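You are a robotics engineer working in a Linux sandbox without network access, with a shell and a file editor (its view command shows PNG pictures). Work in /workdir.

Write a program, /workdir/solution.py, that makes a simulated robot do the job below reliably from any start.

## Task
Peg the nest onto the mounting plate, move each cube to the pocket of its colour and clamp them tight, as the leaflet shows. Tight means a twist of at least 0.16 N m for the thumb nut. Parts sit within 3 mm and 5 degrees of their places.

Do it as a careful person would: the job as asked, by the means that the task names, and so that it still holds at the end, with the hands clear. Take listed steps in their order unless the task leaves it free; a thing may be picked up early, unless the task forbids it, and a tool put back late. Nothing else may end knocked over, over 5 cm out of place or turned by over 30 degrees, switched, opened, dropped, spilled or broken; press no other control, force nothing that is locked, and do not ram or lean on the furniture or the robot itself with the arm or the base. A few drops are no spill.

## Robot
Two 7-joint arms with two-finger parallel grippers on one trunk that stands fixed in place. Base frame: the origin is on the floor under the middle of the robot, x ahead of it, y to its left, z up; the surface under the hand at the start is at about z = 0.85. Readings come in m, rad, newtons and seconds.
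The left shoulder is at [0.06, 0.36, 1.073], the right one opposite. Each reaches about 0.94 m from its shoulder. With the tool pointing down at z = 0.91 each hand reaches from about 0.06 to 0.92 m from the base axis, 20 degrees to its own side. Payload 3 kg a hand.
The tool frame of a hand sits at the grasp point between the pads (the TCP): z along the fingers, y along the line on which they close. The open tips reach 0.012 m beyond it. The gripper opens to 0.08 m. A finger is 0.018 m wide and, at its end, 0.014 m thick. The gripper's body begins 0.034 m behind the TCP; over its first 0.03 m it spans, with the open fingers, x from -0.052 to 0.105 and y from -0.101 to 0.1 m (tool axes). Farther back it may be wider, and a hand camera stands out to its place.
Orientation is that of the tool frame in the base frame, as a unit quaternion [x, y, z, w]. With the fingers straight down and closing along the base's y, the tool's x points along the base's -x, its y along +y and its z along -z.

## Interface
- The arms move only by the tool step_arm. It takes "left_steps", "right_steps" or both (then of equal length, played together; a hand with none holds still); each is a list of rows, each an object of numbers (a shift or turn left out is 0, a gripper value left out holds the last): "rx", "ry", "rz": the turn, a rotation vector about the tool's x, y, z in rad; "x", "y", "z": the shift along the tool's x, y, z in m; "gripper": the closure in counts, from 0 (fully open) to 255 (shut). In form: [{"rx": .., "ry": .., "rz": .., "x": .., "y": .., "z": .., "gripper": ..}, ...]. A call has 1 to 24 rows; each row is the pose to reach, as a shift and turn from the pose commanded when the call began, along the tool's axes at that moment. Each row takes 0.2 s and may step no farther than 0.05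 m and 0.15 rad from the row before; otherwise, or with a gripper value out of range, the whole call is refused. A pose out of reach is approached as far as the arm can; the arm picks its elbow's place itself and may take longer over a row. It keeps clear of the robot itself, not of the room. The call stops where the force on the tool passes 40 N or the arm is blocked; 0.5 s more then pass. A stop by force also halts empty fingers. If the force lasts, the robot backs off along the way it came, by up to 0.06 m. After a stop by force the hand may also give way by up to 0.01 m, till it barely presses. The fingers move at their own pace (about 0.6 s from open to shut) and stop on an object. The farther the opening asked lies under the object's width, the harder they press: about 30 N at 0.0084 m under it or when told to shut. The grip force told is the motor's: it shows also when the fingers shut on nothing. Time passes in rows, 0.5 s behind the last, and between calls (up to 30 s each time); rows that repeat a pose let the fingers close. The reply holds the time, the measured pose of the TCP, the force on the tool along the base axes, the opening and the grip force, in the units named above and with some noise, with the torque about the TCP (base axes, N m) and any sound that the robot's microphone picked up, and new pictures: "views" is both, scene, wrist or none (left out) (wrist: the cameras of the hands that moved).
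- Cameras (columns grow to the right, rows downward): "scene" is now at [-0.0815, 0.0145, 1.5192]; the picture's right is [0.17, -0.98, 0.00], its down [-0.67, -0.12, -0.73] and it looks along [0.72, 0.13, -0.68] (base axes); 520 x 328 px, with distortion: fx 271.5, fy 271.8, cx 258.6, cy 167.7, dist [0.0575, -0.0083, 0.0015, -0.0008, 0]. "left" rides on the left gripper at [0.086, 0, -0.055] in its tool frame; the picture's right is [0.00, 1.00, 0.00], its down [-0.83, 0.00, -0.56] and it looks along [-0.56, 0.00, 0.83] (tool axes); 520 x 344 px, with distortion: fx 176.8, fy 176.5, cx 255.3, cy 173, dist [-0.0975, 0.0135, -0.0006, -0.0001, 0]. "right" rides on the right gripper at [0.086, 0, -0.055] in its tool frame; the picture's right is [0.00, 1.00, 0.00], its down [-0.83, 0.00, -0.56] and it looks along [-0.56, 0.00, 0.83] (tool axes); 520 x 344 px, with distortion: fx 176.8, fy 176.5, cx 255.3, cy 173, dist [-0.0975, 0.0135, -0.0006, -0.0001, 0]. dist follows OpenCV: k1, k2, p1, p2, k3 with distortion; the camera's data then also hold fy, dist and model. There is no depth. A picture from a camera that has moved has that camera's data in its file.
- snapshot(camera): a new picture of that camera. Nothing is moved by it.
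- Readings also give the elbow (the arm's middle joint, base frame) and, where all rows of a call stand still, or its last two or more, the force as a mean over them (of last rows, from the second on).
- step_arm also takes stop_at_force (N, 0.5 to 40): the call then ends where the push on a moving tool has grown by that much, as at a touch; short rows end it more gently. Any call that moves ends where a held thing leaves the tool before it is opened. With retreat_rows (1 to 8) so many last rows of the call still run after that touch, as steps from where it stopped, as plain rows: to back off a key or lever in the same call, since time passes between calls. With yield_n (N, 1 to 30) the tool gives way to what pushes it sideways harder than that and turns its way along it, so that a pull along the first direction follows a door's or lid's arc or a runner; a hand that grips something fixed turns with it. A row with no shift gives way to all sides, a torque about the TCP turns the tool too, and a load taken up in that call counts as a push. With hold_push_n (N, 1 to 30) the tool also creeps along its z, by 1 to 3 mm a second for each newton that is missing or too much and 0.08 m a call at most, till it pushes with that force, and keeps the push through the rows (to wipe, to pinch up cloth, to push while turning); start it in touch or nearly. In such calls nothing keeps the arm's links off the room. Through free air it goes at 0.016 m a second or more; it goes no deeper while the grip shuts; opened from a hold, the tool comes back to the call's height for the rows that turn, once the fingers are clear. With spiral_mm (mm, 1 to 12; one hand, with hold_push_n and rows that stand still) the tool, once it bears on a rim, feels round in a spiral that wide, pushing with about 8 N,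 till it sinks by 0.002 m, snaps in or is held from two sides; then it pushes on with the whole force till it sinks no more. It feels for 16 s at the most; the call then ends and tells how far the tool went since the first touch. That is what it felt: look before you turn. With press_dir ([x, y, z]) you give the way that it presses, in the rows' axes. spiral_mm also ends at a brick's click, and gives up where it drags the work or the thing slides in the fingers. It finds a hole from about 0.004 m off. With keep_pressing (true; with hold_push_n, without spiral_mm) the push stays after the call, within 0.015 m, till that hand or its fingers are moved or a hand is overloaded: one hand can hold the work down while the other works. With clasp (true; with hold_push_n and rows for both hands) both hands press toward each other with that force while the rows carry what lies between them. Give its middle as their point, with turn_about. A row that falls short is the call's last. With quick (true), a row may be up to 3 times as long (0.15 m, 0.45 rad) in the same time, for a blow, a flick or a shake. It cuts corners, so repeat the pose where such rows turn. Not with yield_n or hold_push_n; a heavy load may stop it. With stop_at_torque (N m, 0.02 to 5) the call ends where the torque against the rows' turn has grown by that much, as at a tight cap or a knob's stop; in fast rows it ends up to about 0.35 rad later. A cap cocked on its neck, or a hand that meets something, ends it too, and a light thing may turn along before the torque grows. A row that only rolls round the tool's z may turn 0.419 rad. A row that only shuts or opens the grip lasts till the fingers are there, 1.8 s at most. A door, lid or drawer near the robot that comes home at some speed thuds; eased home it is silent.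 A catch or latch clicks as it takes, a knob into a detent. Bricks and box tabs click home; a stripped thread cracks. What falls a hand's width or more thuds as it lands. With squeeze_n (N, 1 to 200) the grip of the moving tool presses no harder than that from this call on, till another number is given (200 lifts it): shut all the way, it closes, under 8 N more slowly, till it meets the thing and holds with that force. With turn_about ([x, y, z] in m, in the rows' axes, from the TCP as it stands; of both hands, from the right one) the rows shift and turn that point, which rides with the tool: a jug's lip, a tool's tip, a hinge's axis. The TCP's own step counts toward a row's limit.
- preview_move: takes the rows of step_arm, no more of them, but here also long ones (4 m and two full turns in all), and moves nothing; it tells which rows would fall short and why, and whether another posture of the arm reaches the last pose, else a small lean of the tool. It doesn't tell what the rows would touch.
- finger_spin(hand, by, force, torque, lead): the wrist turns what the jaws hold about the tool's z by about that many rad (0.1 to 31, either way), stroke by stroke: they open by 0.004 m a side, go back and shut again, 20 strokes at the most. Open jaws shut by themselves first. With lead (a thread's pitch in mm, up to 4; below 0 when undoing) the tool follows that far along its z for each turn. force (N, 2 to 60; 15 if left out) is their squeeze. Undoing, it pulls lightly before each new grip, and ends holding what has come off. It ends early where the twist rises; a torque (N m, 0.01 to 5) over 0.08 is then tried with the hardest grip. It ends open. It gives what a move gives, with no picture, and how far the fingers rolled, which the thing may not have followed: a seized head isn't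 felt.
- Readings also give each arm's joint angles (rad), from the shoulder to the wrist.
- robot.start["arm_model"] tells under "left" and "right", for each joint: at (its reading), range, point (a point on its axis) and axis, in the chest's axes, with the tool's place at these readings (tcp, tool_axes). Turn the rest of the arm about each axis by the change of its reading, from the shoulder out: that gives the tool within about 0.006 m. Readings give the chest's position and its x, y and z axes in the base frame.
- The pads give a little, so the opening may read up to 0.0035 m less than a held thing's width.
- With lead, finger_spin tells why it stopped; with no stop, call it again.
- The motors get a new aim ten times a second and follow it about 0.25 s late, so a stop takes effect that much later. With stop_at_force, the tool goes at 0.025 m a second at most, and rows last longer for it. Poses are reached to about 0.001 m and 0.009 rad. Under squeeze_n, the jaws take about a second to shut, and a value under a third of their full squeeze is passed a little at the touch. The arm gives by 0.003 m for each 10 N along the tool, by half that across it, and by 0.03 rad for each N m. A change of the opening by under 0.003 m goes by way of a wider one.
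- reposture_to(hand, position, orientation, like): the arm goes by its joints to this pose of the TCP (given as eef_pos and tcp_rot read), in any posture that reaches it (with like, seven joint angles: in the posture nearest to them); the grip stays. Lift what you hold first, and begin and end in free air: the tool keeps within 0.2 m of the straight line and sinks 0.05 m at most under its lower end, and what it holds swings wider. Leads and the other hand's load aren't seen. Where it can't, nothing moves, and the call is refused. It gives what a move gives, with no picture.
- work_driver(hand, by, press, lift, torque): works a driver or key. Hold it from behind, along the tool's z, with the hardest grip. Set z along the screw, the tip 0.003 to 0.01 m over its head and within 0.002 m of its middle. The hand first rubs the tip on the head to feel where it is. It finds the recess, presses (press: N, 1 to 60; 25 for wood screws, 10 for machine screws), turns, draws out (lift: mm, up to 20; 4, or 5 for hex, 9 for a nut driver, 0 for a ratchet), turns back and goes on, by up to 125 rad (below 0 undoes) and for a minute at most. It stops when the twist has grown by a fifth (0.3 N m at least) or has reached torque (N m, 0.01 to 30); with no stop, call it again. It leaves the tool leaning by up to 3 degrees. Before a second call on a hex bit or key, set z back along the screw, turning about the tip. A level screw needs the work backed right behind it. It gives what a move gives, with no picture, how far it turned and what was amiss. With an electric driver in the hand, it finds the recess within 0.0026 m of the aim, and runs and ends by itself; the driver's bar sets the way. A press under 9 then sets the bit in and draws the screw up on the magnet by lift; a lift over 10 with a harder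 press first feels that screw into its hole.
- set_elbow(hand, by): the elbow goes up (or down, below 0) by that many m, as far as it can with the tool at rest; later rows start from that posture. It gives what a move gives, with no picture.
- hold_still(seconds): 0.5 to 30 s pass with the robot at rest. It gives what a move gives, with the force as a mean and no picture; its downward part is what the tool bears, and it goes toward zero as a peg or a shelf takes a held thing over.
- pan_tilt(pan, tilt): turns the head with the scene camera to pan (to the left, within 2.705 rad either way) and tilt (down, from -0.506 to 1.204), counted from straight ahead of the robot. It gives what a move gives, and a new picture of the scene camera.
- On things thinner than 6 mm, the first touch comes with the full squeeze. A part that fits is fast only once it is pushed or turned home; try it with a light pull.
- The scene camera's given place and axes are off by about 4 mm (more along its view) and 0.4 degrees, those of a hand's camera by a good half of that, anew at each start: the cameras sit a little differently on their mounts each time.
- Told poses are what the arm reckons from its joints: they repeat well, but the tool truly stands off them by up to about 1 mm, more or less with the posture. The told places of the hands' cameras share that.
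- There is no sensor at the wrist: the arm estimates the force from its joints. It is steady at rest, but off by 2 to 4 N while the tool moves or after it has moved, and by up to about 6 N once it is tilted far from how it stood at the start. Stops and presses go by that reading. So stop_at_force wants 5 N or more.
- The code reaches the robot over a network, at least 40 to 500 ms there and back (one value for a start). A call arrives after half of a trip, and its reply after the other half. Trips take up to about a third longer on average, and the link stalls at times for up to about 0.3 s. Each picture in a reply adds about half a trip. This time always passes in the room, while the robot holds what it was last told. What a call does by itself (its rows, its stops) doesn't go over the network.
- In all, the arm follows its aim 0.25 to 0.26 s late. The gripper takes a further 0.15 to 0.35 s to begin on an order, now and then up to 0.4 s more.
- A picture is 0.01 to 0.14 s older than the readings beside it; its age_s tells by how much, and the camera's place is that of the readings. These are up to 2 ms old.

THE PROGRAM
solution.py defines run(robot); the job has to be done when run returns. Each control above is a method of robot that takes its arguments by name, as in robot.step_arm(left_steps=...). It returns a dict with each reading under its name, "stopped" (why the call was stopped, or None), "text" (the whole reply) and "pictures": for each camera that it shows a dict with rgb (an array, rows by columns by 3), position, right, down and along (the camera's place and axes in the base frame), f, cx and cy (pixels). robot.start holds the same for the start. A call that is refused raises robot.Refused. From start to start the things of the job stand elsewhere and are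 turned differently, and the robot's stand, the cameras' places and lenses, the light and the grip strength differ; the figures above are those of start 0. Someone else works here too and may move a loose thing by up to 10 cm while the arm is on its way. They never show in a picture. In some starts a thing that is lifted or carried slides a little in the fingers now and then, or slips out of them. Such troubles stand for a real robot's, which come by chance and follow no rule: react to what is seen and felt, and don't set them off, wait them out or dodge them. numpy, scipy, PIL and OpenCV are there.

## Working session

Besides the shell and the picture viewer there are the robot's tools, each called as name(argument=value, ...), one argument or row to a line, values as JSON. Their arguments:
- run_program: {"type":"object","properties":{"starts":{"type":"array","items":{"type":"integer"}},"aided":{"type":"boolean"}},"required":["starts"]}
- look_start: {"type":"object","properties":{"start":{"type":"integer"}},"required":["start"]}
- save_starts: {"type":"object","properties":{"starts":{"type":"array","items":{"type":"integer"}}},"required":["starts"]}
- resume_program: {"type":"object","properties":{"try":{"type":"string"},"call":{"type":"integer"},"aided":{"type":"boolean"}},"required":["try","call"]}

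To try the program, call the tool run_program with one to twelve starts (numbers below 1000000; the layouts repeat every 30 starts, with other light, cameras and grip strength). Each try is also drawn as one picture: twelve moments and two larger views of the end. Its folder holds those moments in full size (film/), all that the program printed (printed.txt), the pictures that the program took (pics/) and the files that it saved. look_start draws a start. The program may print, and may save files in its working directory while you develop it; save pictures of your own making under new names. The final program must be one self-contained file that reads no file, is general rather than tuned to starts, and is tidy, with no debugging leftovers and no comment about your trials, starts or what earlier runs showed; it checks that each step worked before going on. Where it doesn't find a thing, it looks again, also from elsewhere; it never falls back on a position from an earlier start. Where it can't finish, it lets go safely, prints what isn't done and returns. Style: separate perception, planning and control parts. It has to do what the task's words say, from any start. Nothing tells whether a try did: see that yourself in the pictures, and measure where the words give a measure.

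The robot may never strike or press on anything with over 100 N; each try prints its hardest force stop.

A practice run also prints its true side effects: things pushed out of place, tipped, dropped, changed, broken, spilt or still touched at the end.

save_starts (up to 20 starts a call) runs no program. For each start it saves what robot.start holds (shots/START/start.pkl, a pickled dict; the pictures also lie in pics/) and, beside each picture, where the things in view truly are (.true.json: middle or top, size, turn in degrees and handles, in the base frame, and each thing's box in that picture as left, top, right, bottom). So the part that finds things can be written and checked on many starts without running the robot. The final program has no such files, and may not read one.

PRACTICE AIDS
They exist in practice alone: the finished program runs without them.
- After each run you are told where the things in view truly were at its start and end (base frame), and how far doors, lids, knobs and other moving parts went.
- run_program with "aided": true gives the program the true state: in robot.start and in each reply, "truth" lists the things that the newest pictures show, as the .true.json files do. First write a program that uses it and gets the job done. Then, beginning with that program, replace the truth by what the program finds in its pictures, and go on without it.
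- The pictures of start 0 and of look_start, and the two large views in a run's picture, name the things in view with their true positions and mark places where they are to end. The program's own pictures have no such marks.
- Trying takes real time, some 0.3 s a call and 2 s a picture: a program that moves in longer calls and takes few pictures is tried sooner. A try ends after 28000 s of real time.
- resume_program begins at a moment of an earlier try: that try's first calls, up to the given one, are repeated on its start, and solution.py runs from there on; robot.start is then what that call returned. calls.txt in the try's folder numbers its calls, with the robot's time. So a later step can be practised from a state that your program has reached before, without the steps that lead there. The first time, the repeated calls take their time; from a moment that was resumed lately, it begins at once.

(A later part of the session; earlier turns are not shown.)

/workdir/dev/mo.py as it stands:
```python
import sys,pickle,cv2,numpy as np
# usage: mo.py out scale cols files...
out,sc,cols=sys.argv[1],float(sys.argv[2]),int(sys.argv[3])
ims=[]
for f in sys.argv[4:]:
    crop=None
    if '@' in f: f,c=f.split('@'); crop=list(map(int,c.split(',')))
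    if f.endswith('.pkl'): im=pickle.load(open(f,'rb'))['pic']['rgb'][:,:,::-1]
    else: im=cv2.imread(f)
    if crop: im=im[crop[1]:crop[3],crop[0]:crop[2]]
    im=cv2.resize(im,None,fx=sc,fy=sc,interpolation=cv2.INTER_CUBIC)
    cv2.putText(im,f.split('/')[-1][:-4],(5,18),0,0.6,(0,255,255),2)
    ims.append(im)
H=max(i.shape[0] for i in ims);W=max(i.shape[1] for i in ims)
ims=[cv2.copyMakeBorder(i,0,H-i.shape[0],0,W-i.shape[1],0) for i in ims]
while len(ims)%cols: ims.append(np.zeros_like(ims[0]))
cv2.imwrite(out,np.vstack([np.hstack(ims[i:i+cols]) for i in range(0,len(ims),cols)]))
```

```bash
cd /workdir && cat dev/parts/75_scene* dev/parts/80_job*
```

```text
# --------------------------------------------------------------------------
# What is known about the table
# --------------------------------------------------------------------------

IN_HAND = (0.003, 0.0007, 0.004, 0.01, 0.1, 0.015)
IN_PLACE = (0.001, 0.001, 0.0003, 0.002, 0.002, 0.015)
SLIDES = starts_about(x=(-0.005, 0.005), z=(0.005, 0.01, 0.015), ry=(-0.2, 0.2))
SETTLINGS = starts_about(z=(-0.005, 0.005), rx=(-0.25, 0.25), ry=(-0.25, 0.25))
FIXTURE_LIFTS = (PLATE_HEIGHT, PLATE_HEIGHT + POCKET_Z, PLATE_HEIGHT + RIM_Z, PLATE_HEIGHT + CLAMP_Z,
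                 PLATE_HEIGHT + CLAMP_Z + HUB_HEIGHT, PLATE_HEIGHT + STUD_Z - STUD_LEAD_IN)
CONFIRMED, GOOD_FIT = 0.45, 0.7


@dataclass(eq=False)
class Thing:
    part: Part
    pose: np.ndarray = None     # where it is, or else where it was last
    known: bool = False
    seated: bool = False

    def put(self, pose):
        self.pose, self.known = pose, True


@dataclass(eq=False)
class Seat:
    """Where a part goes."""
    part: Part
    base: Thing
    place: np.ndarray   # in the base's frame
    depth: float        # how far the part goes down between other parts
    thing: Thing = None

    @property
    def pose(self):
        return levelled(self.base.pose) @ self.place

    @property
    def hover(self):
        """The height from which the part is lined up."""
        return self.depth + 0.04

    def takes(self, thing):
        """Whether a thing sits here as it should."""
        if thing.part is not self.part or not thing.known:
            return False
        error = inverse(self.pose) @ thing.pose
        on_thread = thing.part is NUT
        lowest = -(self.place[2, 3] - HUB_HEIGHT) if on_thread else 0.0
        return (np.linalg.norm(error[:2, 3]) < 0.003 and lowest - 0.004 < error[2, 3] < 0.004
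                and tilt_of(error) < (0.14 if on_thread else 0.07)
                and (on_thread or abs(wrap(yaw_of(error), self.part.period)) < 0.08))


class Scene:
    """The places of all things, kept up to date from views."""

    def __init__(self):
        self.plate, self.tray, self.nest, self.clamp, self.nut = map(Thing, (PLATE, TRAY, NEST, CLAMP, NUT))
        self.cubes = [Thing(CUBES[colour]) for colour, _, _ in POCKETS]
        self.parts = [self.nest, *self.cubes, self.clamp, self.nut]
        self.things = [self.plate, self.tray] + self.parts
        self.seats = [Seat(NEST, self.plate, upright(), PEG_LENGTH)]
        self.seats += [Seat(CUBES[colour], self.nest, upright(i * POCKET_OFFSET, j * POCKET_OFFSET, POCKET_Z),
                            RIM_Z - POCKET_Z) for colour, i, j in POCKETS]
        self.seats += [Seat(CLAMP, self.nest, upright(z=CLAMP_Z, yaw=QUARTER / 2), STUD_Z - CLAMP_Z),
                       Seat(NUT, self.clamp, upright(z=STUD_Z - STUD_LEAD_IN - CLAMP_Z), STUD_LEAD_IN)]

    @property
    def loose(self):
        return [thing for thing in self.parts if not thing.seated]

    def _known(self, left_out):
        return [thing for thing in self.things if thing.known and thing not in left_out]

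    def obstacles(self, *left_out):
        backdrop = placed(BACKDROP, self.plate.pose) if self.plate.known else []
        return backdrop + [s for t in self._known(left_out) for s in placed(t.part.hull, t.pose)]

    def screens(self, thing):
        """What may hide a thing from a camera."""
        return self.obstacles(thing, self.plate, self.tray, self.nest)

    def search(self, thing, view, area=WORK_AREA, lifts=(0.0,)):
        """Look for a thing in an area; places that others of its kind take do not count."""
        taken = [other.pose for other in self._known([thing]) if other.part is thing.part]
        for match in find(thing.part, view, area, lifts, self.screens(thing)):
            if all(flat_distance(match.pose, pose) > 0.03 for pose in taken):
                thing.put(match.pose)
                return True
        return False

    def search_widely(self, thing, view):
        """Look for a thing on the table, and then on the fixture."""
        return self.search(thing, view) or (
            thing in self.parts and self.search(thing, view, around(self.plate.pose, 0.16), FIXTURE_LIFTS))

    def confirm(self, thing, view):
        """Whether a view shows a thing about where it was; its pose is refined."""
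        match = fit(thing.part, thing.pose, [view], SEARCHES[thing.part].freedom, 6.0, others=self.screens(thing))
        if match.quality >= CONFIRMED:
            thing.put(match.pose)
        return match.quality >= CONFIRMED

    def measure(self, thing, views):
        """Take a thing's height and tilt as well, from near views."""
        freedom = NUT_POSE if thing.part is NUT else ANY_POSE
        match = fit_from(SETTLINGS, thing.part, thing.pose, views, freedom, GOOD_FIT, others=self.screens(thing))
        if match.quality >= CONFIRMED:
            flat = tilt_of(match.pose) < (0.12 if thing.part is NUT else 0.02)
            thing.put(levelled(match.pose) if flat else match.pose)
        return match.quality >= CONFIRMED

    def follow_up(self, view, target):
        """Keep track of loose things that someone has moved; whether the view shows the target."""
        shown = {}
        for thing in self.loose:
            if thing.known and (thing is target or np.linalg.norm(thing.pose[:3, 3] - view.eye) < 0.35
                                and view.sees(thing.pose[None, :3, 3]).all()):
                shown[thing] = self.confirm(thing, view) or self.search(thing, view, around(thing.pose, 0.18))
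        return shown.get(target, True)

    def line_up(self, base, view, screens):
        """Refine the pose of what a part is about to go onto, by as much as a view shows of it."""
        if base is not self.plate:
            match = fit(base.part, base.pose, [view], IN_PLACE, 4.0, others=self.screens(base) + screens)
            if match.quality >= CONFIRMED:
                base.put(match.pose)

    def fill(self, seat):
        """Whether a seat has its part."""
        for thing in self.loose:
            if seat.thing is None and seat.takes(thing):
                seat.thing, thing.seated = thing, True
        return seat.thing is not None


# --------------------------------------------------------------------------
# The job
# --------------------------------------------------------------------------

TRIES = 14
TIGHT_NM, CHECK_NM, SPIN_NM = 0.16, 0.2, 0.25
# The tool's places for a view of the table: ahead of the robot, and out to the arm's own side.
POSTS = ((0.45, 0.48), (0.62, 0.22), (0.45, 0.1), (0.68, 0.45), (0.35, 0.3))


class Trouble(Exception):
    """A step failed in a way that calls for a fresh look and another try."""


@dataclass
class Load:
    """A thing in a hand."""
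    hand: Hand
    thing: Thing
    held: np.ndarray    # its pose in the tool's frame
    seat: Seat          # None if it is only to be moved aside
    tries: int = 0

    @property
    def pose(self):
        return self.hand.pose @ self.held

    @property
    def hold(self):
        return inverse(self.held)


class Job:
    def __init__(self, robot):
        self.robot, self.scene = robot, Scene()
        self.hands = {arm: Hand(robot, arm) for arm in ARMS}
        self.load = None
        self.tight = False

    # Moving about

    def travel(self, hand, goal, gap=None):
        """Go to a pose once the other hand has made room."""
        for other in self.hands.values():
            if other is not hand and flat_distance(other.pose, other.arm.post(*POSTS[0])) > 0.05:
                self.park(other)
        self.go(hand, goal, gap)

    def go(self, hand, goal, gap=None):
        """Go to a pose over everything that is in the way."""
        carried = placed(self.load.thing.part.hull, self.load.held) if self.load and self.load.hand is hand else []
        poses = route(hand.arm, hand.aim, goal, max(hand.gap, gap or 0), carried, self.scene.obstacles())
        if poses is None:
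            raise Trouble("there is no free way for the %s hand" % hand.side)
        if not hand.glide(poses, None if gap is None else closure(gap)):
            raise Trouble("the %s hand was stopped on its way" % hand.side)

    def park(self, hand):
        self.go(hand, hand.arm.post(*POSTS[0]))

    # Looking

    def view_from(self, arm, tool):
        self.travel(self.hands[arm], tool, FULL_GAP)
        return self.hands[arm].look()

    def survey(self):
        """Find the plate and whatever else shows from above, and set the cameras right by the plate."""
        scene, views = self.scene, []
        for post in POSTS:
            views = [self.view_from(arm, arm.post(*post)) for arm in ARMS] + views
            if len(views) > 2 and any(scene.search(scene.plate, view) for view in views):
                break
        else:
            raise Trouble("the mounting plate is not to be seen")
        for thing in [scene.tray] + scene.parts:
            side = 1 if thing in scene.cubes else 0
            any(scene.search(thing, view) for view in views[side::2] + views[1 - side::2])
        for arm in reversed(ARMS):
            self.calibrate(self.hands[arm], first=arm is ARMS[-1])

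    def calibrate(self, hand, first):
        plate, views, poses = self.scene.plate, [], []
        for yaw, pitch in ((-1.2, 0), (0, 0), (0, 0.3), (1.0, 0), (2.3, 0)):
            tool = viewpoint(hand.arm, plate.pose[:3, 3], -hand.arm.sign * yaw, 0.19, self.scene.obstacles(), pitch)
            if tool is not None:
                view = self.view_from(hand.arm, tool)
                for match in find(PLATE, view, around(plate.pose, 0.12), others=self.scene.screens(plate))[:1]:
                    views.append(view)
                    poses.append(match.pose)
        if len(views) < 2:
            raise Trouble("the %s camera does not make out the mounting plate" % hand.side)
        correction, seen = calibrate(views, poses)
        if first:
            plate.put(upright(*seen[:2, 3], TABLE_Z + PLATE_HEIGHT, yaw_of(seen)))
        hand.adjust(correction, plate.pose[:3, 3] - seen[:3, 3])

    def hunt(self, thing):
        """Look for a thing round where it was last, and then all over the table."""
        scene, near = self.scene, []
        if thing.pose is not None:
            spot = upright(*thing.pose[:2, 3], TABLE_Z)
            near = lookouts(ARMS, spot, 0.3, scene.obstacles())[:3]
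        for arm, tool in near + [(arm, arm.post(*post)) for post in POSTS for arm in ARMS]:
            if scene.search_widely(thing, self.view_from(arm, tool)):
                return
        raise Trouble("the %s is not to be seen" % thing.part.name)

    def approach(self, thing, grasp):
        """Look at a thing from the side and then from over its grasp, and measure it."""
        scene, hand, planned = self.scene, self.hands[grasp.arm], thing.pose
        hover = backed_off(planned @ grasp.hold, VIEW_CENTRE)
        aside = [tool for _, tool in lookouts([grasp.arm], planned, 0.2, scene.obstacles())
                 if 0.8 < abs(wrap(yaw_of(tool @ TOOL_DOWN) - yaw_of(hover @ TOOL_DOWN))) < 2.2]
        views = []
        for tool in aside[:1] + [hover]:
            self.travel(hand, tool, grasp.opening)
            views.append(hand.look())
            if not scene.follow_up(views[-1], thing):
                views.pop()
                if tool is hover:
                    break
            elif flat_distance(thing.pose, planned) > 0.02:
                raise Trouble("the %s is not where it was" % thing.part.name)
        else:
            if scene.measure(thing, views) or scene.measure(thing, views[-1:]):
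                return
        thing.known = False
        raise Trouble("the %s is not where it was" % thing.part.name)

    def check_load(self):
        """See how the thing lies in the fingers now."""
        load, hand = self.load, self.load.hand
        view = hand.look()
        match = fit_from(SLIDES, load.thing.part, load.pose, [view], IN_HAND, GOOD_FIT, reach=6.0,
                         axes=hand.pose[:3, :3])
        if match.quality < CONFIRMED:
            raise Trouble("the %s does not lie in the fingers as it should" % load.thing.part.name)
        load.held = inverse(hand.pose) @ match.pose
        return view

    # Choosing

    def plan(self, thing, seat, *left_out):
        """A grasp that brings a thing to its seat or nearer to it; without a seat, out of the way."""
        obstacles = self.scene.obstacles(thing, *left_out)
        grasp = plan_fitting(thing.part, thing.pose, seat.pose, seat.hover, obstacles) if seat else None
        return grasp or plan_relay(thing.part, thing.pose, self.spots(thing, seat, obstacles), obstacles)

    def spots(self, thing, seat, obstacles):
        plate = self.scene.plate.pose
        return free_spots(thing.part, thing.pose, plate, seat.pose if seat else plate, obstacles)

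    def choose(self, seat):
        """The thing to take next, its grasp and its seat: one for this seat, or else one that is in its way."""
        loose = [thing for thing in self.scene.loose if thing.known]
        things = [thing for thing in loose if thing.part is seat.part]
        options = [(thing, grasp, seat) for thing in things if (grasp := self.plan(thing, seat))]
        if options:
            return min(options, key=lambda option: option[1].cost)
        for thing, other in itertools.product(things, loose):
            if other is not thing and flat_distance(thing.pose, other.pose) < 0.25 and self.plan(thing, seat, other):
                if grasp := self.plan(other, None):
                    return other, grasp, None
        for thing in things:
            thing.known = False
        raise Trouble("there is no way to take the %s" % seat.part.name)

    # Handling

    def reach_for(self, thing, grasp):
        """Bring the open fingers down round a thing that was just measured."""
        hand, tool = self.hands[grasp.arm], thing.pose @ grasp.hold
        if clearance(grasp.arm.solids(tool, grasp.opening), self.scene.obstacles(thing) + [TABLE]) < 0:
            raise Trouble("the fingers have no room beside the %s" % thing.part.name)
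        if not (hand.glide_to(backed_off(tool, 0.045)) and hand.feel(tool, settle=SETTLE_ROWS)):
            hand.glide_to(backed_off(tool, VIEW_CENTRE))
            raise Trouble("the fingers met something beside the %s" % thing.part.name)

    def pick(self, thing, grasp, seat):
        hand = self.hands[grasp.arm]
        self.reach_for(thing, grasp)
        hand.shut()
        if not hand.holds(GRIPS[thing.part].width):
            hand.open(grasp.opening)
            hand.glide_to(backed_off(hand.aim, VIEW_CENTRE))
            raise Trouble("the fingers missed the %s" % thing.part.name)
        self.load, thing.known = Load(hand, thing, inverse(hand.pose) @ thing.pose, seat), False

    def let_go(self, gap):
        load, self.load = self.load, None
        load.thing.put(levelled(load.pose))
        load.hand.open(gap)
        load.hand.glide_to(raised(load.hand.aim, VIEW_CENTRE))

    def deliver(self):
        """Fit the thing in the hand if its grasp allows that, else set it down for a better one."""
        load, seat = self.load, self.load.seat
        load.tries += 1
        landing = self.landing(alike(seat.part, seat.pose)) if seat and load.tries <= 2 else None
        if landing is not None:
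            self.insert(landing)
        else:
            self.set_down()

    def landing(self, goals):
        load = self.load
        if load.hold[2, 2] > -math.cos(MOST_FITTING_LEAN):
            return None
        best = best_landing(load.hand.arm, load.thing.part, load.hold, goals, load.seat.hover, self.scene.obstacles())

    def set_down(self):
        load, hand, part = self.load, self.load.hand, self.load.thing.part
        obstacles = self.scene.obstacles()
        goal = resting_place(hand.arm, part, load.pose, load.hold, self.spots(load.thing, load.seat, obstacles), obstacles)
        if goal is None:
            raise Trouble("there is no room to set the %s down" % part.name)
        self.travel(hand, raised(goal, 0.03) @ load.hold)
        with contextlib.suppress(Trouble):
            self.check_load()
        hand.feel(raised(goal, 0.008) @ load.hold)
        hand.feel(raised(goal, -0.004) @ load.hold, 0.0015)
        self.require_load()
        self.let_go(GRIPS[part].openings[0])

    def insert(self, goal):
        load, hand, seat = self.load, self.load.hand, self.load.seat
        place = inverse(seat.pose) @ goal
        self.travel(hand, raised(goal, seat.hover) @ load.hold)
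        view = self.check_load()
        self.scene.line_up(seat.base, view, placed(seat.part.solids, load.pose))
        goal = self.landing([seat.pose @ place])
        if goal is None:
            raise Trouble("the %s has shifted in the fingers" % seat.part.name)
        tool = goal @ load.hold
        if hand.glide_to(raised(tool, seat.depth + 0.005), 0.012):
            hand.feel(raised(tool, -0.003), 0.0015)
        self.require_load()
        if hand.pose[2, 3] - tool[2, 3] > 0.004:
            hand.feel_for_hole()
            self.require_load()
        if hand.pose[2, 3] - tool[2, 3] > 0.004:
            hand.glide_to(raised(hand.aim, tool[2, 3] + seat.hover - hand.aim[2, 3]), 0.01)
            raise Trouble("the %s does not go in" % seat.part.name)
        self.let_go(GRIPS[seat.part].width + 0.006)
        load.thing.put(goal)
        match = fit(seat.part, goal, [hand.look()], SEATED_POSE, others=self.scene.screens(load.thing))
        load.thing.pose, load.thing.known = match.pose, match.quality >= CONFIRMED

    def require_load(self):
        if not self.load.hand.holds(GRIPS[self.load.thing.part].width):
            raise Trouble("the %s has slipped out of the fingers" % self.load.thing.part.name)

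    def recover(self):
        """After trouble: note a thing that has left the fingers, and rise clear of it."""
        if self.load:
            hand, thing = self.load.hand, self.load.thing
            hand.wait()
            if not hand.holds(GRIPS[thing.part].width):
                thing.pose, self.load = self.load.pose, None
                hand.glide_to(raised(hand.aim, 0.06))

    def keep_trying(self, step, *arguments):
        """Repeat a step till it tells that it is done."""
        for _ in range(TRIES):
            try:
                if step(*arguments):
                    return
            except (Trouble, self.robot.Refused) as trouble:
                print("Trying again:", trouble)
                self.recover()
        raise Trouble("too many tries")

    # The steps

    def fetch(self, seat):
        """Bring a seat's part one move nearer to it; whether it is there."""
        scene = self.scene
        if self.load is None:
            for thing in scene.loose:
                if not thing.known and thing.part is seat.part:
                    self.hunt(thing)
            thing, grasp, goal = self.choose(seat)
            self.approach(thing, grasp)
            if scene.fill(seat):
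                return True
            self.pick(thing, grasp, goal)
        self.deliver()
        return scene.fill(seat)

    def tighten(self):
        """Spin the nut down and try its twist; whether it is tight on the clamp."""
        scene, nut = self.scene, self.scene.nut
        nut.put(levelled(nut.pose))
        grasp = min((grasp for arm in ARMS for grasp in grasps(arm, NUT, nut.pose, scene.obstacles(nut))),
                    key=lambda grasp: grasp.cost)
        hand = self.hands[grasp.arm]
        self.approach(nut, grasp)
        nut.put(levelled(nut.pose))
        self.reach_for(nut, grasp)
        start = hand.aim
        any(hand.spin(SPIN_NM) for _ in range(5))
        hand.glide_to(frame(hand.aim[:3, 3], start[:3, :3]))
        twist = hand.try_twist(CHECK_NM)
        hand.open(grasp.opening)
        hand.glide_to(raised(hand.aim, VIEW_CENTRE))
        home = scene.clamp.pose[2, 3] + HUB_HEIGHT
        nut.put(raised(nut.pose, home - nut.pose[2, 3]))
        self.approach(nut, grasp)
        print("The nut bears a twist of %.2f N m and stands %.1f mm over the clamp." % (twist, 1000 * (nut.pose[2, 3] - home)))
        self.tight = twist > TIGHT_NM and nut.pose[2, 3] - home < 0.003
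        return self.tight

    def finish(self):
        """Leave the hands empty and clear, and tell what is not done."""
        if self.load:
            with contextlib.suppress(Trouble):
                self.set_down()
        if self.load:
            self.load.hand.feel(raised(self.load.hand.aim, TABLE_Z - self.load.pose[2, 3]))
            self.let_go(GRIPS[self.load.thing.part].openings[0])
        for hand in self.hands.values():
            with contextlib.suppress(Trouble):
                self.park(hand)
        undone = ["the %s is not in place" % seat.part.name for seat in self.scene.seats if seat.thing is None]
        undone += [] if self.tight else ["the thumb nut is not tight"]
        print("Not done: %s." % "; ".join(undone) if undone else "The fixture is built and clamped tight.")

    def run(self):
        try:
            self.survey()
            for seat in self.scene.seats:
                self.keep_trying(self.fetch, seat)
            self.keep_trying(self.tighten)
        except Trouble as trouble:
            print("Giving up:", trouble)
        finally:
            self.finish()


def run(robot):
    Job(robot).run()
```

```bash
cd /workdir && cat dev/trace.py dev/lg.py dev/t_lib.py dev/t_plan.py; cat tmp/tr.py
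```

```text
# ---- development tracing ----
import pickle as _pk, time as _time, traceback as _tb
np.set_printoptions(precision=4, suppress=True, linewidth=200)
_log = open('log.txt', 'w', buffering=1)
def L(*a): print(*a, file=_log)
def _p(T): return '(%.4f %.4f %.4f y%.1f t%.1f)' % (*T[:3, 3], math.degrees(yaw_of(T)), math.degrees(tilt_of(T)))
_N = [0]; _truth = [[]]
_NAMES = {'cube nest': NEST, 'cross clamp': CLAMP, 'thumb nut': NUT, 'blue cube': CUBES['blue'], 'red cube': CUBES['red'], 'white cube': CUBES['white'], 'nest kit tray': TRAY}
class _Robot:
    def __init__(s, r): s._r = r; s.start = r.start; s.Refused = r.Refused; s.last = r.start
    def __getattr__(s, name):
        def call(**k):
            _N[0] += 1
            short = {a: (b if not a.endswith('_steps') else '%d rows, last %s' % (len(b), {c: round(v, 4) for c, v in b[-1].items() if abs(v) > 5e-5}) + (' g%s' % b[0]['gripper'] if 'gripper' in b[0] else '')) for a, b in k.items()}
            try: r = getattr(s._r, name)(**k)
            except s.Refused as e:
                L('#%d' % _N[0], name, short, 'REFUSED', e); raise
            side = k.get('hand') or k.get('camera') or ('left' if 'left_steps' in k else 'right')
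            L('#%d' % _N[0], name, short)
            if name == 'snapshot':
                _truth[0] = r.get('truth') or []
                _pk.dump(dict(pic=r['pictures'][side], truth=_truth[0], last={a: b for a, b in s.last.items() if a != 'pictures'}), open('%03d.pkl' % _N[0], 'wb'))
            elif name == 'preview_move': L('     ', r['text'])
            else:
                s.last = r
                extra = [l for l in r['text'].split('\n') if not l.startswith(('left', 'right', 'chest', 'head', 'time_s', 'truth')) and l.strip()]
                L('      t%.1f' % r['time_s'], np.array(r[side + '_eef_pos']), 'F', r[side + '_force'], 'T', r[side + '_torque'], 'gap', r[side + '_finger_gap'], r[side + '_grasp_force'], ' | '.join(extra)[:600])
            return r
        return call
def _vs_truth(m):
    ts = [t for t in _truth[0] if _NAMES.get(t['name']) is m.part]
    if not ts: return ''
    mid = {NEST: 0.0425, CLAMP: 0.01, NUT: 0.008, TRAY: 0.007}.get(m.part, 0.025)
    c = transform(m.pose, [0, 0, mid]); t = min(ts, key=lambda t: np.linalg.norm(c - t['centre']))
    return 'err %s dyaw %.1f truetilt %s' % (((c - t['centre']) * 1000).round(1), math.degrees(wrap(yaw_of(m.pose) - math.radians(t['yaw'] + 90), m.part.period)), t['tilt'])
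_fit = fit
def fit(part, guess, views, freedom, *a, **k):
    m = _fit(part, guess, views, freedom, *a, **k)
    L('   fit', part.name, _p(m.pose), 'd', ((m.pose - guess)[:3, 3] * 1000).round(1), 'q %.2f/%.2f n%d' % (m.support, m.colour, m.count), {id(IN_HAND): 'inhand', id(IN_PLACE): 'inplace', id(SEATED_POSE): 'seated', id(ANY_POSE): 'any', id(NUT_POSE): 'any'}.get(id(freedom), ''), 'v%d' % len(views), _vs_truth(m))
    return m
_cal = calibrate
def calibrate(views, poses):
    r = _cal(views, poses); L('   calib', len(views), r[0], _p(r[1])); return r
_follow = Hand.follow
def _f(self, *a, **k):
    r = _follow(self, *a, **k); d = self.pose[:3, 3] - self.aim[:3, 3]
    L('         off', (d * 1000).round(1), np.degrees(turn_vector(self.pose[:3, :3] @ self.aim[:3, :3].T)).round(2)); return r
Hand.follow = _f
_print = print
def print(*a, **k):
    _print(*a, **k)
    if 'file' not in k: _print('PRINT', *a, file=_log)
_run = run
def run(robot):
    try: _run(_Robot(robot))
    except Exception:
        L(_tb.format_exc()); _print(_tb.format_exc()[-600:])
import sys,re
# usage: lg.py rundir from to : compact log between call numbers
f,a,b=sys.argv[1],int(sys.argv[2]),int(sys.argv[3])
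n=0;run=[];out=[]
def flush():
    global run
    if len(run)>3:
        best=max(run,key=lambda l:float(re.search(r' q (\S+)/',l).group(1)))
        out.append(run[0]); out.append(f'   ...{len(run)} fits, best:'+best[6:])
    else: out.extend(run)
    run=[]
cur=''
for l in open(f'runs/{f}/log.txt'):
    l=l.rstrip()
    m=re.match(r'#(\d+) (\S+) (.*)',l)
    if m: n=int(m.group(1))
    if not a<=n<=b: continue
    if l.startswith('   fit'):
        l=re.sub(r'\s+',' ',l); l='   '+l.strip().replace('truetilt','tt')
        if run and run[-1].split('(')[0]!=l.split('(')[0]: flush()
        run.append(l); continue
    flush()
    if m:
        s=m.group(3); r=re.search(r'(\d+) rows',s); g=re.search(r' g(\d+)',s)
        out.append(f"#{n} {m.group(2)[:4]} {'L' if 'left' in s else 'R'}"+(f" {r.group(1)}r" if r else '')+(f" g{g.group(1)}" if g else '')+(' feel' if 'stop_at' in s else '')+(' spiral' if 'spiral' in s else '')+(' REFUSED'+s.split('REFUSED')[1] if 'REFUSED' in s else ''))
    elif l.startswith('      t'):
        l=re.sub(r'\s+',' ',l); l=re.sub(r' T \[\S+ \S+ (\S+)\]',r' Tz \1',l).replace(',','')
        l=re.sub(r'stops so far: \d+ the hardest at \d+ N( \|)?','',l).replace('the force on the tool changed by as much as was asked','TOUCH')
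        out[-1]+=l[:170]
    elif l.startswith('         off'): pass
    else: out.append(l[:200])
flush()
print('\n'.join(out))
import glob,pickle,time,sys,os
_src=''.join(open(f).read() for f in sorted(glob.glob('/workdir/dev/parts/*.py')))
open('/workdir/tmp/_parts.py','w').write(_src)
sys.path.insert(0,'/workdir/tmp')
from _parts import *
import _parts as M
np.set_printoptions(precision=2, suppress=True, linewidth=170)
def loadv(f,corr=np.zeros(6)):
    d=pickle.load(open(f,'rb'));p=d['pic'];L=d['last'];hand=[]
    for h in('left','right'):
        T=frame(L[h+'_eef_pos'],Rotation.from_quat(L[h+'_tcp_rot']).as_matrix())
        if np.linalg.norm(T[:3,3]-p['position'])<0.12:
            hand=placed(finger_solids(L[h+'_finger_gap'])+HAND_BODY[:1],T); tool=T
    v=View(p,corr,np.zeros(3),hand); v.truth=d['truth']; v.last=L
    if hand: v.tool=tool
    return v
def draw(view,matches,sc=3,crop=True,others=()):
    im=cv2.resize((np.clip(view.image[...,::-1]*0.6,0,1)**0.85*255).astype(np.uint8),None,fx=sc,fy=sc,interpolation=cv2.INTER_CUBIC)
    allp=[]
    for m in matches:
        s=observe(view,m.part,m.pose,1.5,others)
        if not len(s[0]): continue
        e=edge_errors(view,m.pose,s); px=view.project(transform(m.pose,s[0])); allp.append(px)
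        for p,w,er in zip(px,s[3],e):
            q=((p+0.5)*sc-0.5)*16
            cv2.circle(im,(int(q[0]),int(q[1])),20,(0,255,0) if w>0.5 and abs(er)<0.7 else (255,0,255),-1,cv2.LINE_AA,4)
    if crop and allp:
        a=np.vstack(allp);c=(a.min(0)+a.max(0))/2*sc;h=int(crop)//2 if crop is not True else 150
        im=cv2.getRectSubPix(im,(2*h,2*h),(float(c[0]),float(c[1])))
    return im
def sheet(ims,cols,out='/workdir/tmp/a.png'):
    H=max(i.shape[0] for i in ims);W=max(i.shape[1] for i in ims)
    ims=[cv2.copyMakeBorder(i,0,H-i.shape[0],0,W-i.shape[1],0) for i in ims]
    while len(ims)%cols: ims.append(np.zeros_like(ims[0]))
    cv2.imwrite(out,np.vstack([np.hstack(ims[i:i+cols]) for i in range(0,len(ims),cols)]))
def label(im,t): cv2.putText(im,t,(3,14),0,0.45,(0,255,255),1,cv2.LINE_AA); return im
NAMES={'cube nest':NEST,'cross clamp':CLAMP,'thumb nut':NUT,'blue cube':CUBES['blue'],'red cube':CUBES['red'],'white cube':CUBES['white']}
def truepose(t):
    part=NAMES[t['name']]
    dz={NEST:0.0505-0.008,CLAMP:0.01,NUT:0.008}.get(part,0.025)
    return upright(t['centre'][0],t['centre'][1],t['centre'][2]-dz,math.radians(t['yaw']+(90 if part is NEST else 0)))
def err(m,t):
    T=truepose(t); mid={NEST:0.0425,CLAMP:0.01,NUT:0.008}.get(m.part,0.025)
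    return np.r_[(transform(m.pose,[0,0,mid])-t['centre'])*1000,math.degrees(wrap(yaw_of(m.pose)-yaw_of(T),m.part.period)) if m.part is not NUT else 0,math.degrees(tilt_of(m.pose))-t['tilt']]
from t_lib import *
import json
def layout(s):
    T={}
    for c in ('scene','left','right'):
        for t in json.load(open(f'shots/{s}/pics/000_{c}.true.json'))['things']:
            T[(t['name'],tuple(t.get('centre',())))]=t
    T=list(T.values())
    tray=[t for t in T if 'tray' in t['name']][0]['centre']
    plate=upright(tray[0]-0.05,tray[1]-0.31,0.865)
    things=[[NAMES[t['name']],truepose(t)] for t in T if t['name'] in NAMES]
    fixed=placed(PLATE.hull+BACKDROP,plate)+placed(TRAY.hull,upright(tray[0],tray[1],0.85))
    return plate,things,fixed
if __name__=='__main__':
  for s in (map(int,sys.argv[1:]) if sys.argv[1:] else range(30)):
    plate,things,fixed=layout(s)
    steps=[(NEST,plate,0.048)]+[(CUBES[c],plate@upright(i*POCKET_OFFSET,j*POCKET_OFFSET,POCKET_Z),0.048) for c,i,j in POCKETS]+[(CLAMP,plate@upright(0,0,0.056,QUARTER/2),0.077),(NUT,plate@upright(0,0,STUD_Z-0.008),0.048)]
    done=set();o=[];t0=time.time()
    for part,seat,h in steps:
        k=min((k for k,t in enumerate(things) if t[0] is part and k not in done),key=lambda k:things[k][1][0,3])
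        if part is NUT and things[k][1][2,3]<0.849: things[k][1]=things[k][1]@frame((0,0,0.008))@frame(rotation=things[k][1][:3,:3].T@turn((0,0.3,0))@things[k][1][:3,:3])@frame((0,0,-0.008))
        for _ in range(3):
            obs=fixed+[x for n,t in enumerate(things) if n!=k for x in placed(t[0].hull,t[1])]
            pose=things[k][1]
            g=plan_fitting(part,pose,seat,h,obs); final=g is not None
            if not final:
                spots=free_spots(part,pose,plate,seat,obs); g=plan_relay(part,pose,spots,obs)
            if g is None: o.append(part.name+' NONE'); things[k][1]=seat;break
            goal=seat if final else resting_place(g.arm,part,pose,g.hold,spots,obs)
            lean=math.degrees(math.acos(min(1,-g.hold[2,2])))
            o.append(f"{part.name.split()[0 if 'cube' in part.name else -1][:2]}:{g.arm.side[0]}{g.cost:.1f}"+('' if final else f"[{lean:.0f},{np.hypot(*g.hold[:2,3])*1000:.0f}>{goal[0,3]:.2f},{goal[1,3]:.2f}]"))
            things[k][1]=goal
            if final: break
        done.add(k)
    print(s,f'{time.time()-t0:.0f}s',' '.join(o))
import json,pickle
for s in range(30):
    T={}
    for c in ('scene','left','right'):
        for t in json.load(open(f'shots/{s}/pics/000_{c}.true.json'))['things']:
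            T[(t['name'],tuple(t.get('centre',())))]=t
    d=pickle.load(open(f'shots/{s}/start.pkl','rb'))
    o=[]
    for k,t in sorted(T.items()):
        if 'size' not in t: o.append(str(t)); continue
        n=t['name'].replace('cube fixture ','').replace('nest kit ','').replace(' cube','').replace('cube ','').replace('cross ','').replace('thumb ','')
        o.append(f"{n}({t['centre'][0]:.2f},{t['centre'][1]:.2f},{t['foot_top_z'][0]:.3f},y{t['yaw']:.0f}"+(f",t{t['tilt']}" if t['tilt'] else '')+")")
    print(s,' '.join(o))
```

resume_program(
  try="018_start48",
  call=192,
  aided=true,
)

```text
start 48: the program ran to its end; ended at 407 s after 5 calls; force stops 1, the hardest at 40 N; side effects: none; picture: runs/019_start48/film.png
truly, at the start (base frame, m): cube nest middle [0.599, 0.174, 0.906], turned -140.0 degrees; blue cube middle [0.746, -0.389, 0.875], turned -24.0 degrees; white cube middle [0.6, -0.386, 0.875], turned -125.0 degrees; red cube middle [0.521, -0.314, 0.875], turned 88.0 degrees; blue cube middle [0.724, -0.145, 0.875], turned -107.0 degrees; cross clamp middle [0.675, 0.365, 0.864], turned -48.0 degrees; thumb nut middle [0.527, 0.35, 0.858], turned -1.0 degrees; nest kit tray middle [0.66, 0.31, 0.857], turned -90.0 degrees
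truly, at the end (base frame, m): cube nest middle [0.614, -0.001, 0.907], turned -90.0 degrees; blue cube middle [0.579, 0.035, 0.896], turned 0.0 degrees; white cube middle [0.58, -0.035, 0.896], turned 0.0 degrees; red cube middle [0.65, -0.035, 0.896], turned 90.0 degrees; blue cube middle [0.65, 0.035, 0.896], turned -90.0 degrees; cross clamp middle [0.614, -0.001, 0.931], turned -46.0 degrees; thumb nut middle [0.526, 0.273, 0.857], turned -84.0 degrees; nest kit tray middle [0.66, 0.31, 0.857], turned -90.0 degrees; feeder cord middle [0.955, 0.48, 0.864]
truly, parts that move: feeder power switch turns from -12 (shut) to 12 (open) degrees: -12 at the start, -12 to -12 on the way, -12 at the end; hopper lid turns from 0 (shut) to 110 (open) degrees: -0 at the start, -0 to -0 on the way, -0 at the end
```

```bash
cd /workdir && cut -c1-260 runs/019_start48/log.txt
```

```text
#1 snapshot {'camera': 'left'}
Q [([0.526, 0.273, 0.857], 17)] -24.82154943743715
#2 step_arm {'left_steps': "13 rows, last {'x': 0.0001, 'y': 0.0001, 'z': 0.045}", 'stop_at_force': 8.0}
      t405.0 [0.5274 0.3494 0.8665] F [-0.7, -2.8, 0.3] T [0.2, -0.01, -0.09] gap 0.0555 0.2 stops so far: 1, the hardest at 40 N
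         off [0.5 0.  0.2] [ 0. -0. -0.]
#3 snapshot {'camera': 'left'}
Q [([0.526, 0.273, 0.857], 17)] -24.82154943743715
#4 step_arm {'left_steps': "1 rows, last {'gripper': 255} g255"}
      t406.6 [0.5274 0.3495 0.8665] F [-0.6, -2.7, 0.2] T [0.2, -0.02, -0.09] gap 0.0 21.0 stops so far: 1, the hardest at 40 N
         off [0.5 0.1 0.2] [ 0. -0. -0.]
#5 snapshot {'camera': 'left'}
Q [([0.526, 0.273, 0.857], 17)] -24.82154943743715
```

```bash
cd /workdir && python3 dev/lg.py 018_start48 186 202; sed -n 188,197p runs/018_start48/calls.txt | cut -c1-200
```

```text
#186 step L 7r t391.5 [0.6135 0.0004 1.0091] F [0.1 -1.2 -0.6] Tz -0.12 gap 0.0334 0.0 
#187 snap L
   fit cross clamp (0.6149 -0.0027 0.9208 y44.5 t0.4) d [-0.5 -1.4 0. ] q 0.62/0.98 n296 seated v1 err [ 0.9 -1.7 -0.2] dyaw 0.5 tt 0
#188 step L 16r g77 t396.8 [0.5252 0.3755 0.9558] F [-0.2 -1.1 -1.3] Tz -0.16 gap 0.0555 0.1 
#189 snap L
   fit thumb nut (0.5277 0.3468 0.8472 y-2.1 t1.3) d [ 1.6 -2.3 -0.8] q 0.92/1.00 n103 v1 err [ 0.6 -3.1 -2.8] dyaw -1.1 tt 0
#190 step L 12r g77 t399.9 [0.529 0.352 0.9372] F [-0.4 -2.5 -0.3] Tz -0.12 gap 0.0555 0.0 
#191 snap L
   fit thumb nut (0.5290 0.3485 0.8481 y-2.1 t4.3) d [1.3 1.8 0.8] q 0.92/1.00 n119 v1 err [ 1.4 -1.3 -2. ] dyaw -1.1 tt 0
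   fit thumb nut (0.5283 0.3487 0.8492 y-2.1 t3.3) d [-0.7 0.2 1.2] q 0.91/1.00 n225 any v2 err [ 0.8 -1.2 -0.8] dyaw -1.1 tt 0
#192 step L 5r t401.7 [0.5271 0.3495 0.9114] F [-1.0 -2.0 1.0] Tz -0.13 gap 0.0555 0.0 
#193 step L 13r feel t404.9 [0.5274 0.3492 0.8663] F [-0.4 -2.4 0.8] Tz -0.09 gap 0.0555 0.0 
#194 step L 1r g255 t406.2 [0.5274 0.3492 0.8664] F [-0.5 -2.5 1.1] Tz -0.08 gap 0.0 21.2 
#195 step L 3r g77 t408.0 [0.5274 0.3492 0.8664] F [-0.9 -2.5 1.1] Tz -0.08 gap 0.0559 0.0 
#196 step L 7r t409.9 [0.527 0.3496 0.9383] F [-0.7 -3.4 -1.3] Tz -0.16 gap 0.0559 0.1 
PRINT Trying again: the fingers missed the thumb nut
#197 step L 12r g77 t414.3 [0.5286 0.3755 0.9575] F [-0.7 -1.6 -1.0] Tz -0.05 gap 0.0559 0.0 
#198 snap L
   fit thumb nut (0.5257 0.3496 0.8492 y-2.1 t12.9) d [-2.6 0.9 -0.1] q 0.15/0.00 n104 v1 err [-0.1 74.8 -0. ] dyaw -8.1 tt 17
   fit thumb nut (0.5273 0.2723 0.8484 y0.0 t12.7) d [ 2.1 -3.4 -1.6] q 0.90/1.00 n81 v1 err [-0.3 -1.4 -0.8] dyaw -6.0 tt 17
PRINT Trying again: the thumb nut is not where it was
#199 step L 8r g77 t417.6 [0.5111 0.2949 0.9569] F [-1.1 -3.1 -0.6] Tz -0.05 gap 0.0559 0.1 
#200 snap L
   fit thumb nut (0.5283 0.2707 0.8476 y0.9 t13.8) d [ 0.9 -1.6 -0.7] q 0.91/1.00 n102 v1 err [ 0.4 -1.9 -1.6] dyaw -5.1 tt 17
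#201 step L 15r g77 t421.4 [0.5078 0.2653 0.935 ] F [-1.8 -0.9 -1.2] Tz -0.12 gap 0.0559 0.1 
#202 snap L
   fit thumb nut (0.5300 0.2727 0.8483 y0.1 t20.1) d [1.8 2. 0.6] q 0.87/1.00 n120 v1 err [ 1.3 -0.5 -1.2] dyaw -5.9 tt 17
   fit thumb nut (0.5292 0.2721 0.8491 y0.3 t19.8) d [-0.8 -0.6 0.8] q 0.86/1.00 n224 any v2 err [ 0.5 -1. -0.4] dyaw -5.7 tt 17
PRINT Trying again: the fingers have no room beside the thumb nut
188 396.8 s step_arm
189 396.8 s snapshot
190 399.9 s step_arm
191 399.9 s snapshot
192 401.7 s step_arm
193 404.9 s step_arm
194 406.2 s step_arm
195 408.0 s step_arm
196 409.9 s step_arm
197 414.3 s step_arm
```

```bash
cd /workdir && python3 tmp/tr.py | awk '$1==7||$1==10||$1==19' && python3 dev/mo.py tmp/a.png 1.5 2 shots/7/pics/000_scene.png shots/10/pics/000_scene.png shots/19/pics/000_scene.png shots/10/pics/000_right.png; cat shots/10/pics/000_scene.true.json | head -c 2500
```

```text
7 blue(0.81,-0.40,0.850,y23) blue(0.84,-0.31,0.850,y84) clamp(0.61,0.38,0.850,y-43) leaflet(0.92,-0.06,0.850,y-90) nest(0.54,-0.01,0.855,y-72) {'name': 'feeder power switch', 'centre': [0.97, 0.209, 0.964], 'handles': [[0.967, 0.209, 0.964]], 'moves': 'turns', 'axis': [0.0, 1.0, 0.0], 'pivot': [0.973, 0.209, 0.965], 'now': -12.0, 'shut_open': [-12.0, 12.0]} tray(0.66,0.16,0.850,y-90) red(0.56,-0.48,0.850,y-145) nut(0.53,0.19,0.850,y-130) white(0.94,-0.35,0.850,y-77)
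10 blue(0.56,-0.14,0.850,y-116) blue(0.77,-0.18,0.850,y96) clamp(0.67,0.38,0.854,y-48) nest(0.66,0.24,0.854,y-90) {'name': 'feeder power switch', 'centre': [0.97, 0.359, 0.964], 'handles': [[0.967, 0.359, 0.964]], 'moves': 'turns', 'axis': [0.0, 1.0, 0.0], 'pivot': [0.973, 0.359, 0.965], 'now': -12.0, 'shut_open': [-12.0, 12.0]} tray(0.66,0.33,0.850,y-90) red(0.88,-0.19,0.850,y173) nut(0.54,0.40,0.850,y-42) white(0.52,-0.32,0.850,y102)
19 blue(0.60,-0.45,0.850,y72) blue(0.91,-0.31,0.850,y-27) clamp(0.78,0.32,0.854,y-48) nest(0.81,0.12,0.854,y-118,t1) tray(0.76,0.26,0.850,y-90) red(0.98,-0.39,0.850,y22) nut(0.67,0.52,0.845,y94,t17) white(0.74,-0.18,0.850,y-82)
{"time_s": 0.0, "things": [{"name": "cube nest", "centre": [0.659, 0.239, 0.905], "size": [0.132, 0.132, 0.101], "yaw": -90.0, "tilt": 0, "foot_top_z": [0.854, 0.955], "box": [173, 147, 216, 181]}, {"name": "blue cube", "centre": [0.77, -0.177, 0.875], "size": [0.05, 0.05, 0.05], "yaw": 96.0, "tilt": 0, "foot_top_z": [0.85, 0.9], "box": [298, 139, 315, 157]}, {"name": "white cube", "centre": [0.52, -0.319, 0.875], "size": [0.05, 0.05, 0.05], "yaw": 102.0, "tilt": 0, "foot_top_z": [0.85, 0.9], "box": [348, 184, 373, 208]}, {"name": "red cube", "centre": [0.884, -0.19, 0.875], "size": [0.05, 0.05, 0.05], "yaw": 173.0, "tilt": 0, "foot_top_z": [0.85, 0.9], "box": [299, 124, 313, 140]}, {"name": "blue cube", "centre": [0.555, -0.135, 0.875], "size": [0.05, 0.05, 0.05], "yaw": -116.0, "tilt": 0, "foot_top_z": [0.85, 0.9], "box": [291, 175, 312, 200]}, {"name": "cross clamp", "centre": [0.673, 0.381, 0.864], "size": [0.12, 0.12, 0.02], "yaw": -48.0, "tilt": 0, "foot_top_z": [0.854, 0.874], "box": [141, 157, 174, 176]}, {"name": "thumb nut", "centre": [0.536, 0.398, 0.858], "size": [0.028, 0.027, 0.016], "yaw": -42.0, "tilt":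 0, "foot_top_z": [0.85, 0.866], "box": [135, 189, 145, 197]}, {"name": "nest kit tray", "centre": [0.659, 0.326, 0.857], "size": [0.34, 0.17, 0.014], "yaw": -90.0, "tilt": 0, "foot_top_z": [0.85, 0.864], "box": [115, 153, 221, 187]}, {"name": "feeder power switch", "centre": [0.97, 0.359, 0.964], "handles": [[0.967, 0.359, 0.964]], "moves": "turns", "axis": [0.0, 1.0, 0.0], "pivot": [0.973, 0.359, 0.965], "now": -12.0, "shut_open": [-12.0, 12.0], "box": [175, 99, 181, 105]}]}
```

View /workdir/tmp/a.png

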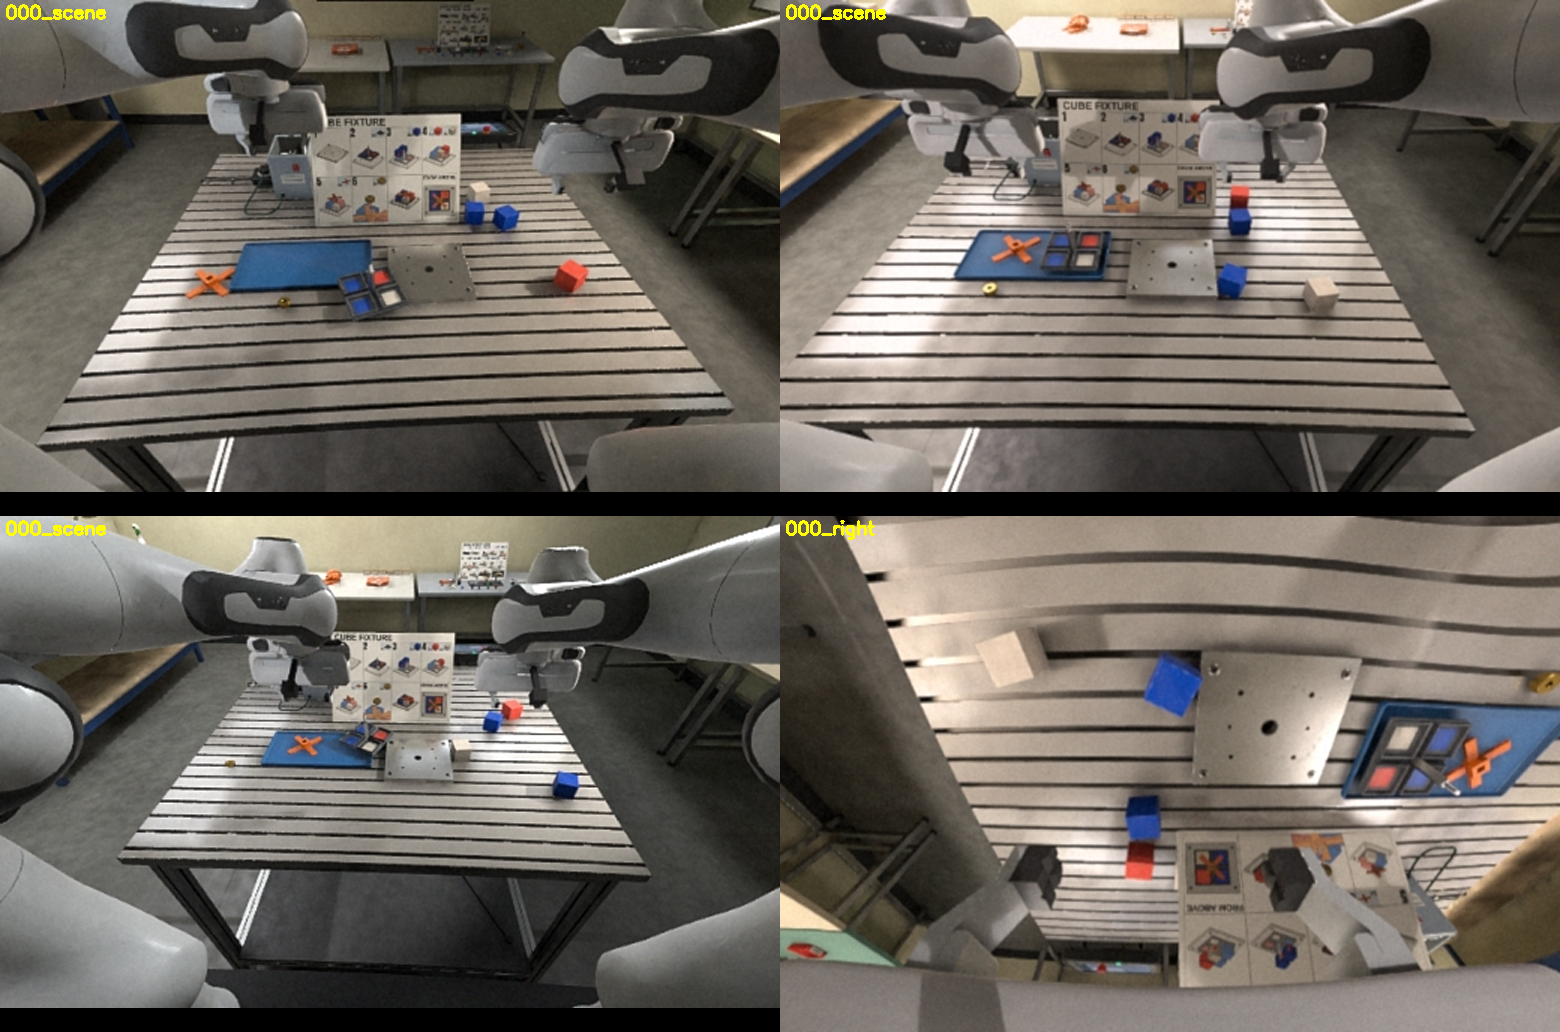

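```bash
cd /workdir && grep -ho '{"name": "[^"]*leaflet[^}]*}' shots/*/pics/*.true.json | sort | uniq | head -12; ls shots | wc -l; grep -ho '"name": "[^"]*"' shots/*/pics/*.true.json | sort | uniq -c
```

```text
{"name": "cube fixture leaflet", "centre": [0.92, -0.06, 0.983], "size": [0.42, 0.193, 0.265], "yaw": -90.0, "tilt": 0, "foot_top_z": [0.85, 1.115], "box": [207, 76, 307, 152]}
{"name": "cube fixture leaflet", "centre": [0.92, -0.06, 0.983], "size": [0.42, 0.193, 0.265], "yaw": -90.0, "tilt": 0, "foot_top_z": [0.85, 1.115], "box": [285, 211, 448, 305]}
{"name": "cube fixture leaflet", "centre": [0.92, -0.06, 0.983], "size": [0.42, 0.193, 0.265], "yaw": -90.0, "tilt": 0, "foot_top_z": [0.85, 1.115], "box": [60, 177, 251, 310]}
{"name": "cube fixture leaflet", "centre": [0.92, 0.04, 0.983], "size": [0.42, 0.193, 0.265], "yaw": -90.0, "tilt": 0, "foot_top_z": [0.85, 1.115], "box": [145, 169, 349, 298]}
{"name": "cube fixture leaflet", "centre": [0.92, 0.04, 0.983], "size": [0.42, 0.193, 0.265], "yaw": -90.0, "tilt": 0, "foot_top_z": [0.85, 1.115], "box": [179, 72, 280, 147]}
{"name": "cube fixture leaflet", "centre": [0.92, 0.04, 0.983], "size": [0.42, 0.193, 0.265], "yaw": -90.0, "tilt": 0, "foot_top_z": [0.85, 1.115], "box": [291, 215, 454, 321]}
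{"name": "cube fixture leaflet", "centre": [0.92, 0.09, 0.983], "size": [0.42, 0.193, 0.265], "yaw": -90.0, "tilt": 0, "foot_top_z": [0.85, 1.115], "box": [129, 210, 325, 310]}
{"name": "cube fixture leaflet", "centre": [0.92, 0.09, 0.983], "size": [0.42, 0.193, 0.265], "yaw": -90.0, "tilt": 0, "foot_top_z": [0.85, 1.115], "box": [179, 67, 281, 144]}
{"name": "cube fixture leaflet", "centre": [0.92, 0.09, 0.983], "size": [0.42, 0.193, 0.265], "yaw": -90.0, "tilt": 0, "foot_top_z": [0.85, 1.115], "box": [193, 88, 274, 148]}
{"name": "cube fixture leaflet", "centre": [0.92, 0.09, 0.983], "size": [0.42, 0.193, 0.265], "yaw": -90.0, "tilt": 0, "foot_top_z": [0.85, 1.115], "box": [212, 69, 302, 139]}
{"name": "cube fixture leaflet", "centre": [0.92, 0.09, 0.983], "size": [0.42, 0.193, 0.265], "yaw": -90.0, "tilt": 0, "foot_top_z": [0.85, 1.115], "box": [289, 218, 450, 314]}
{"name": "cube fixture leaflet", "centre": [0.92, 0.09, 0.983], "size": [0.42, 0.193, 0.265], "yaw": -90.0, "tilt": 0, "foot_top_z": [0.85, 1.115], "box": [293, 194, 486, 309]}
30
    180 "name": "blue cube"
     90 "name": "cross clamp"
     39 "name": "cube fixture leaflet"
     90 "name": "cube nest"
     21 "name": "feeder power switch"
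     90 "name": "nest kit tray"
     90 "name": "red cube"
     90 "name": "thumb nut"
     90 "name": "white cube"
```

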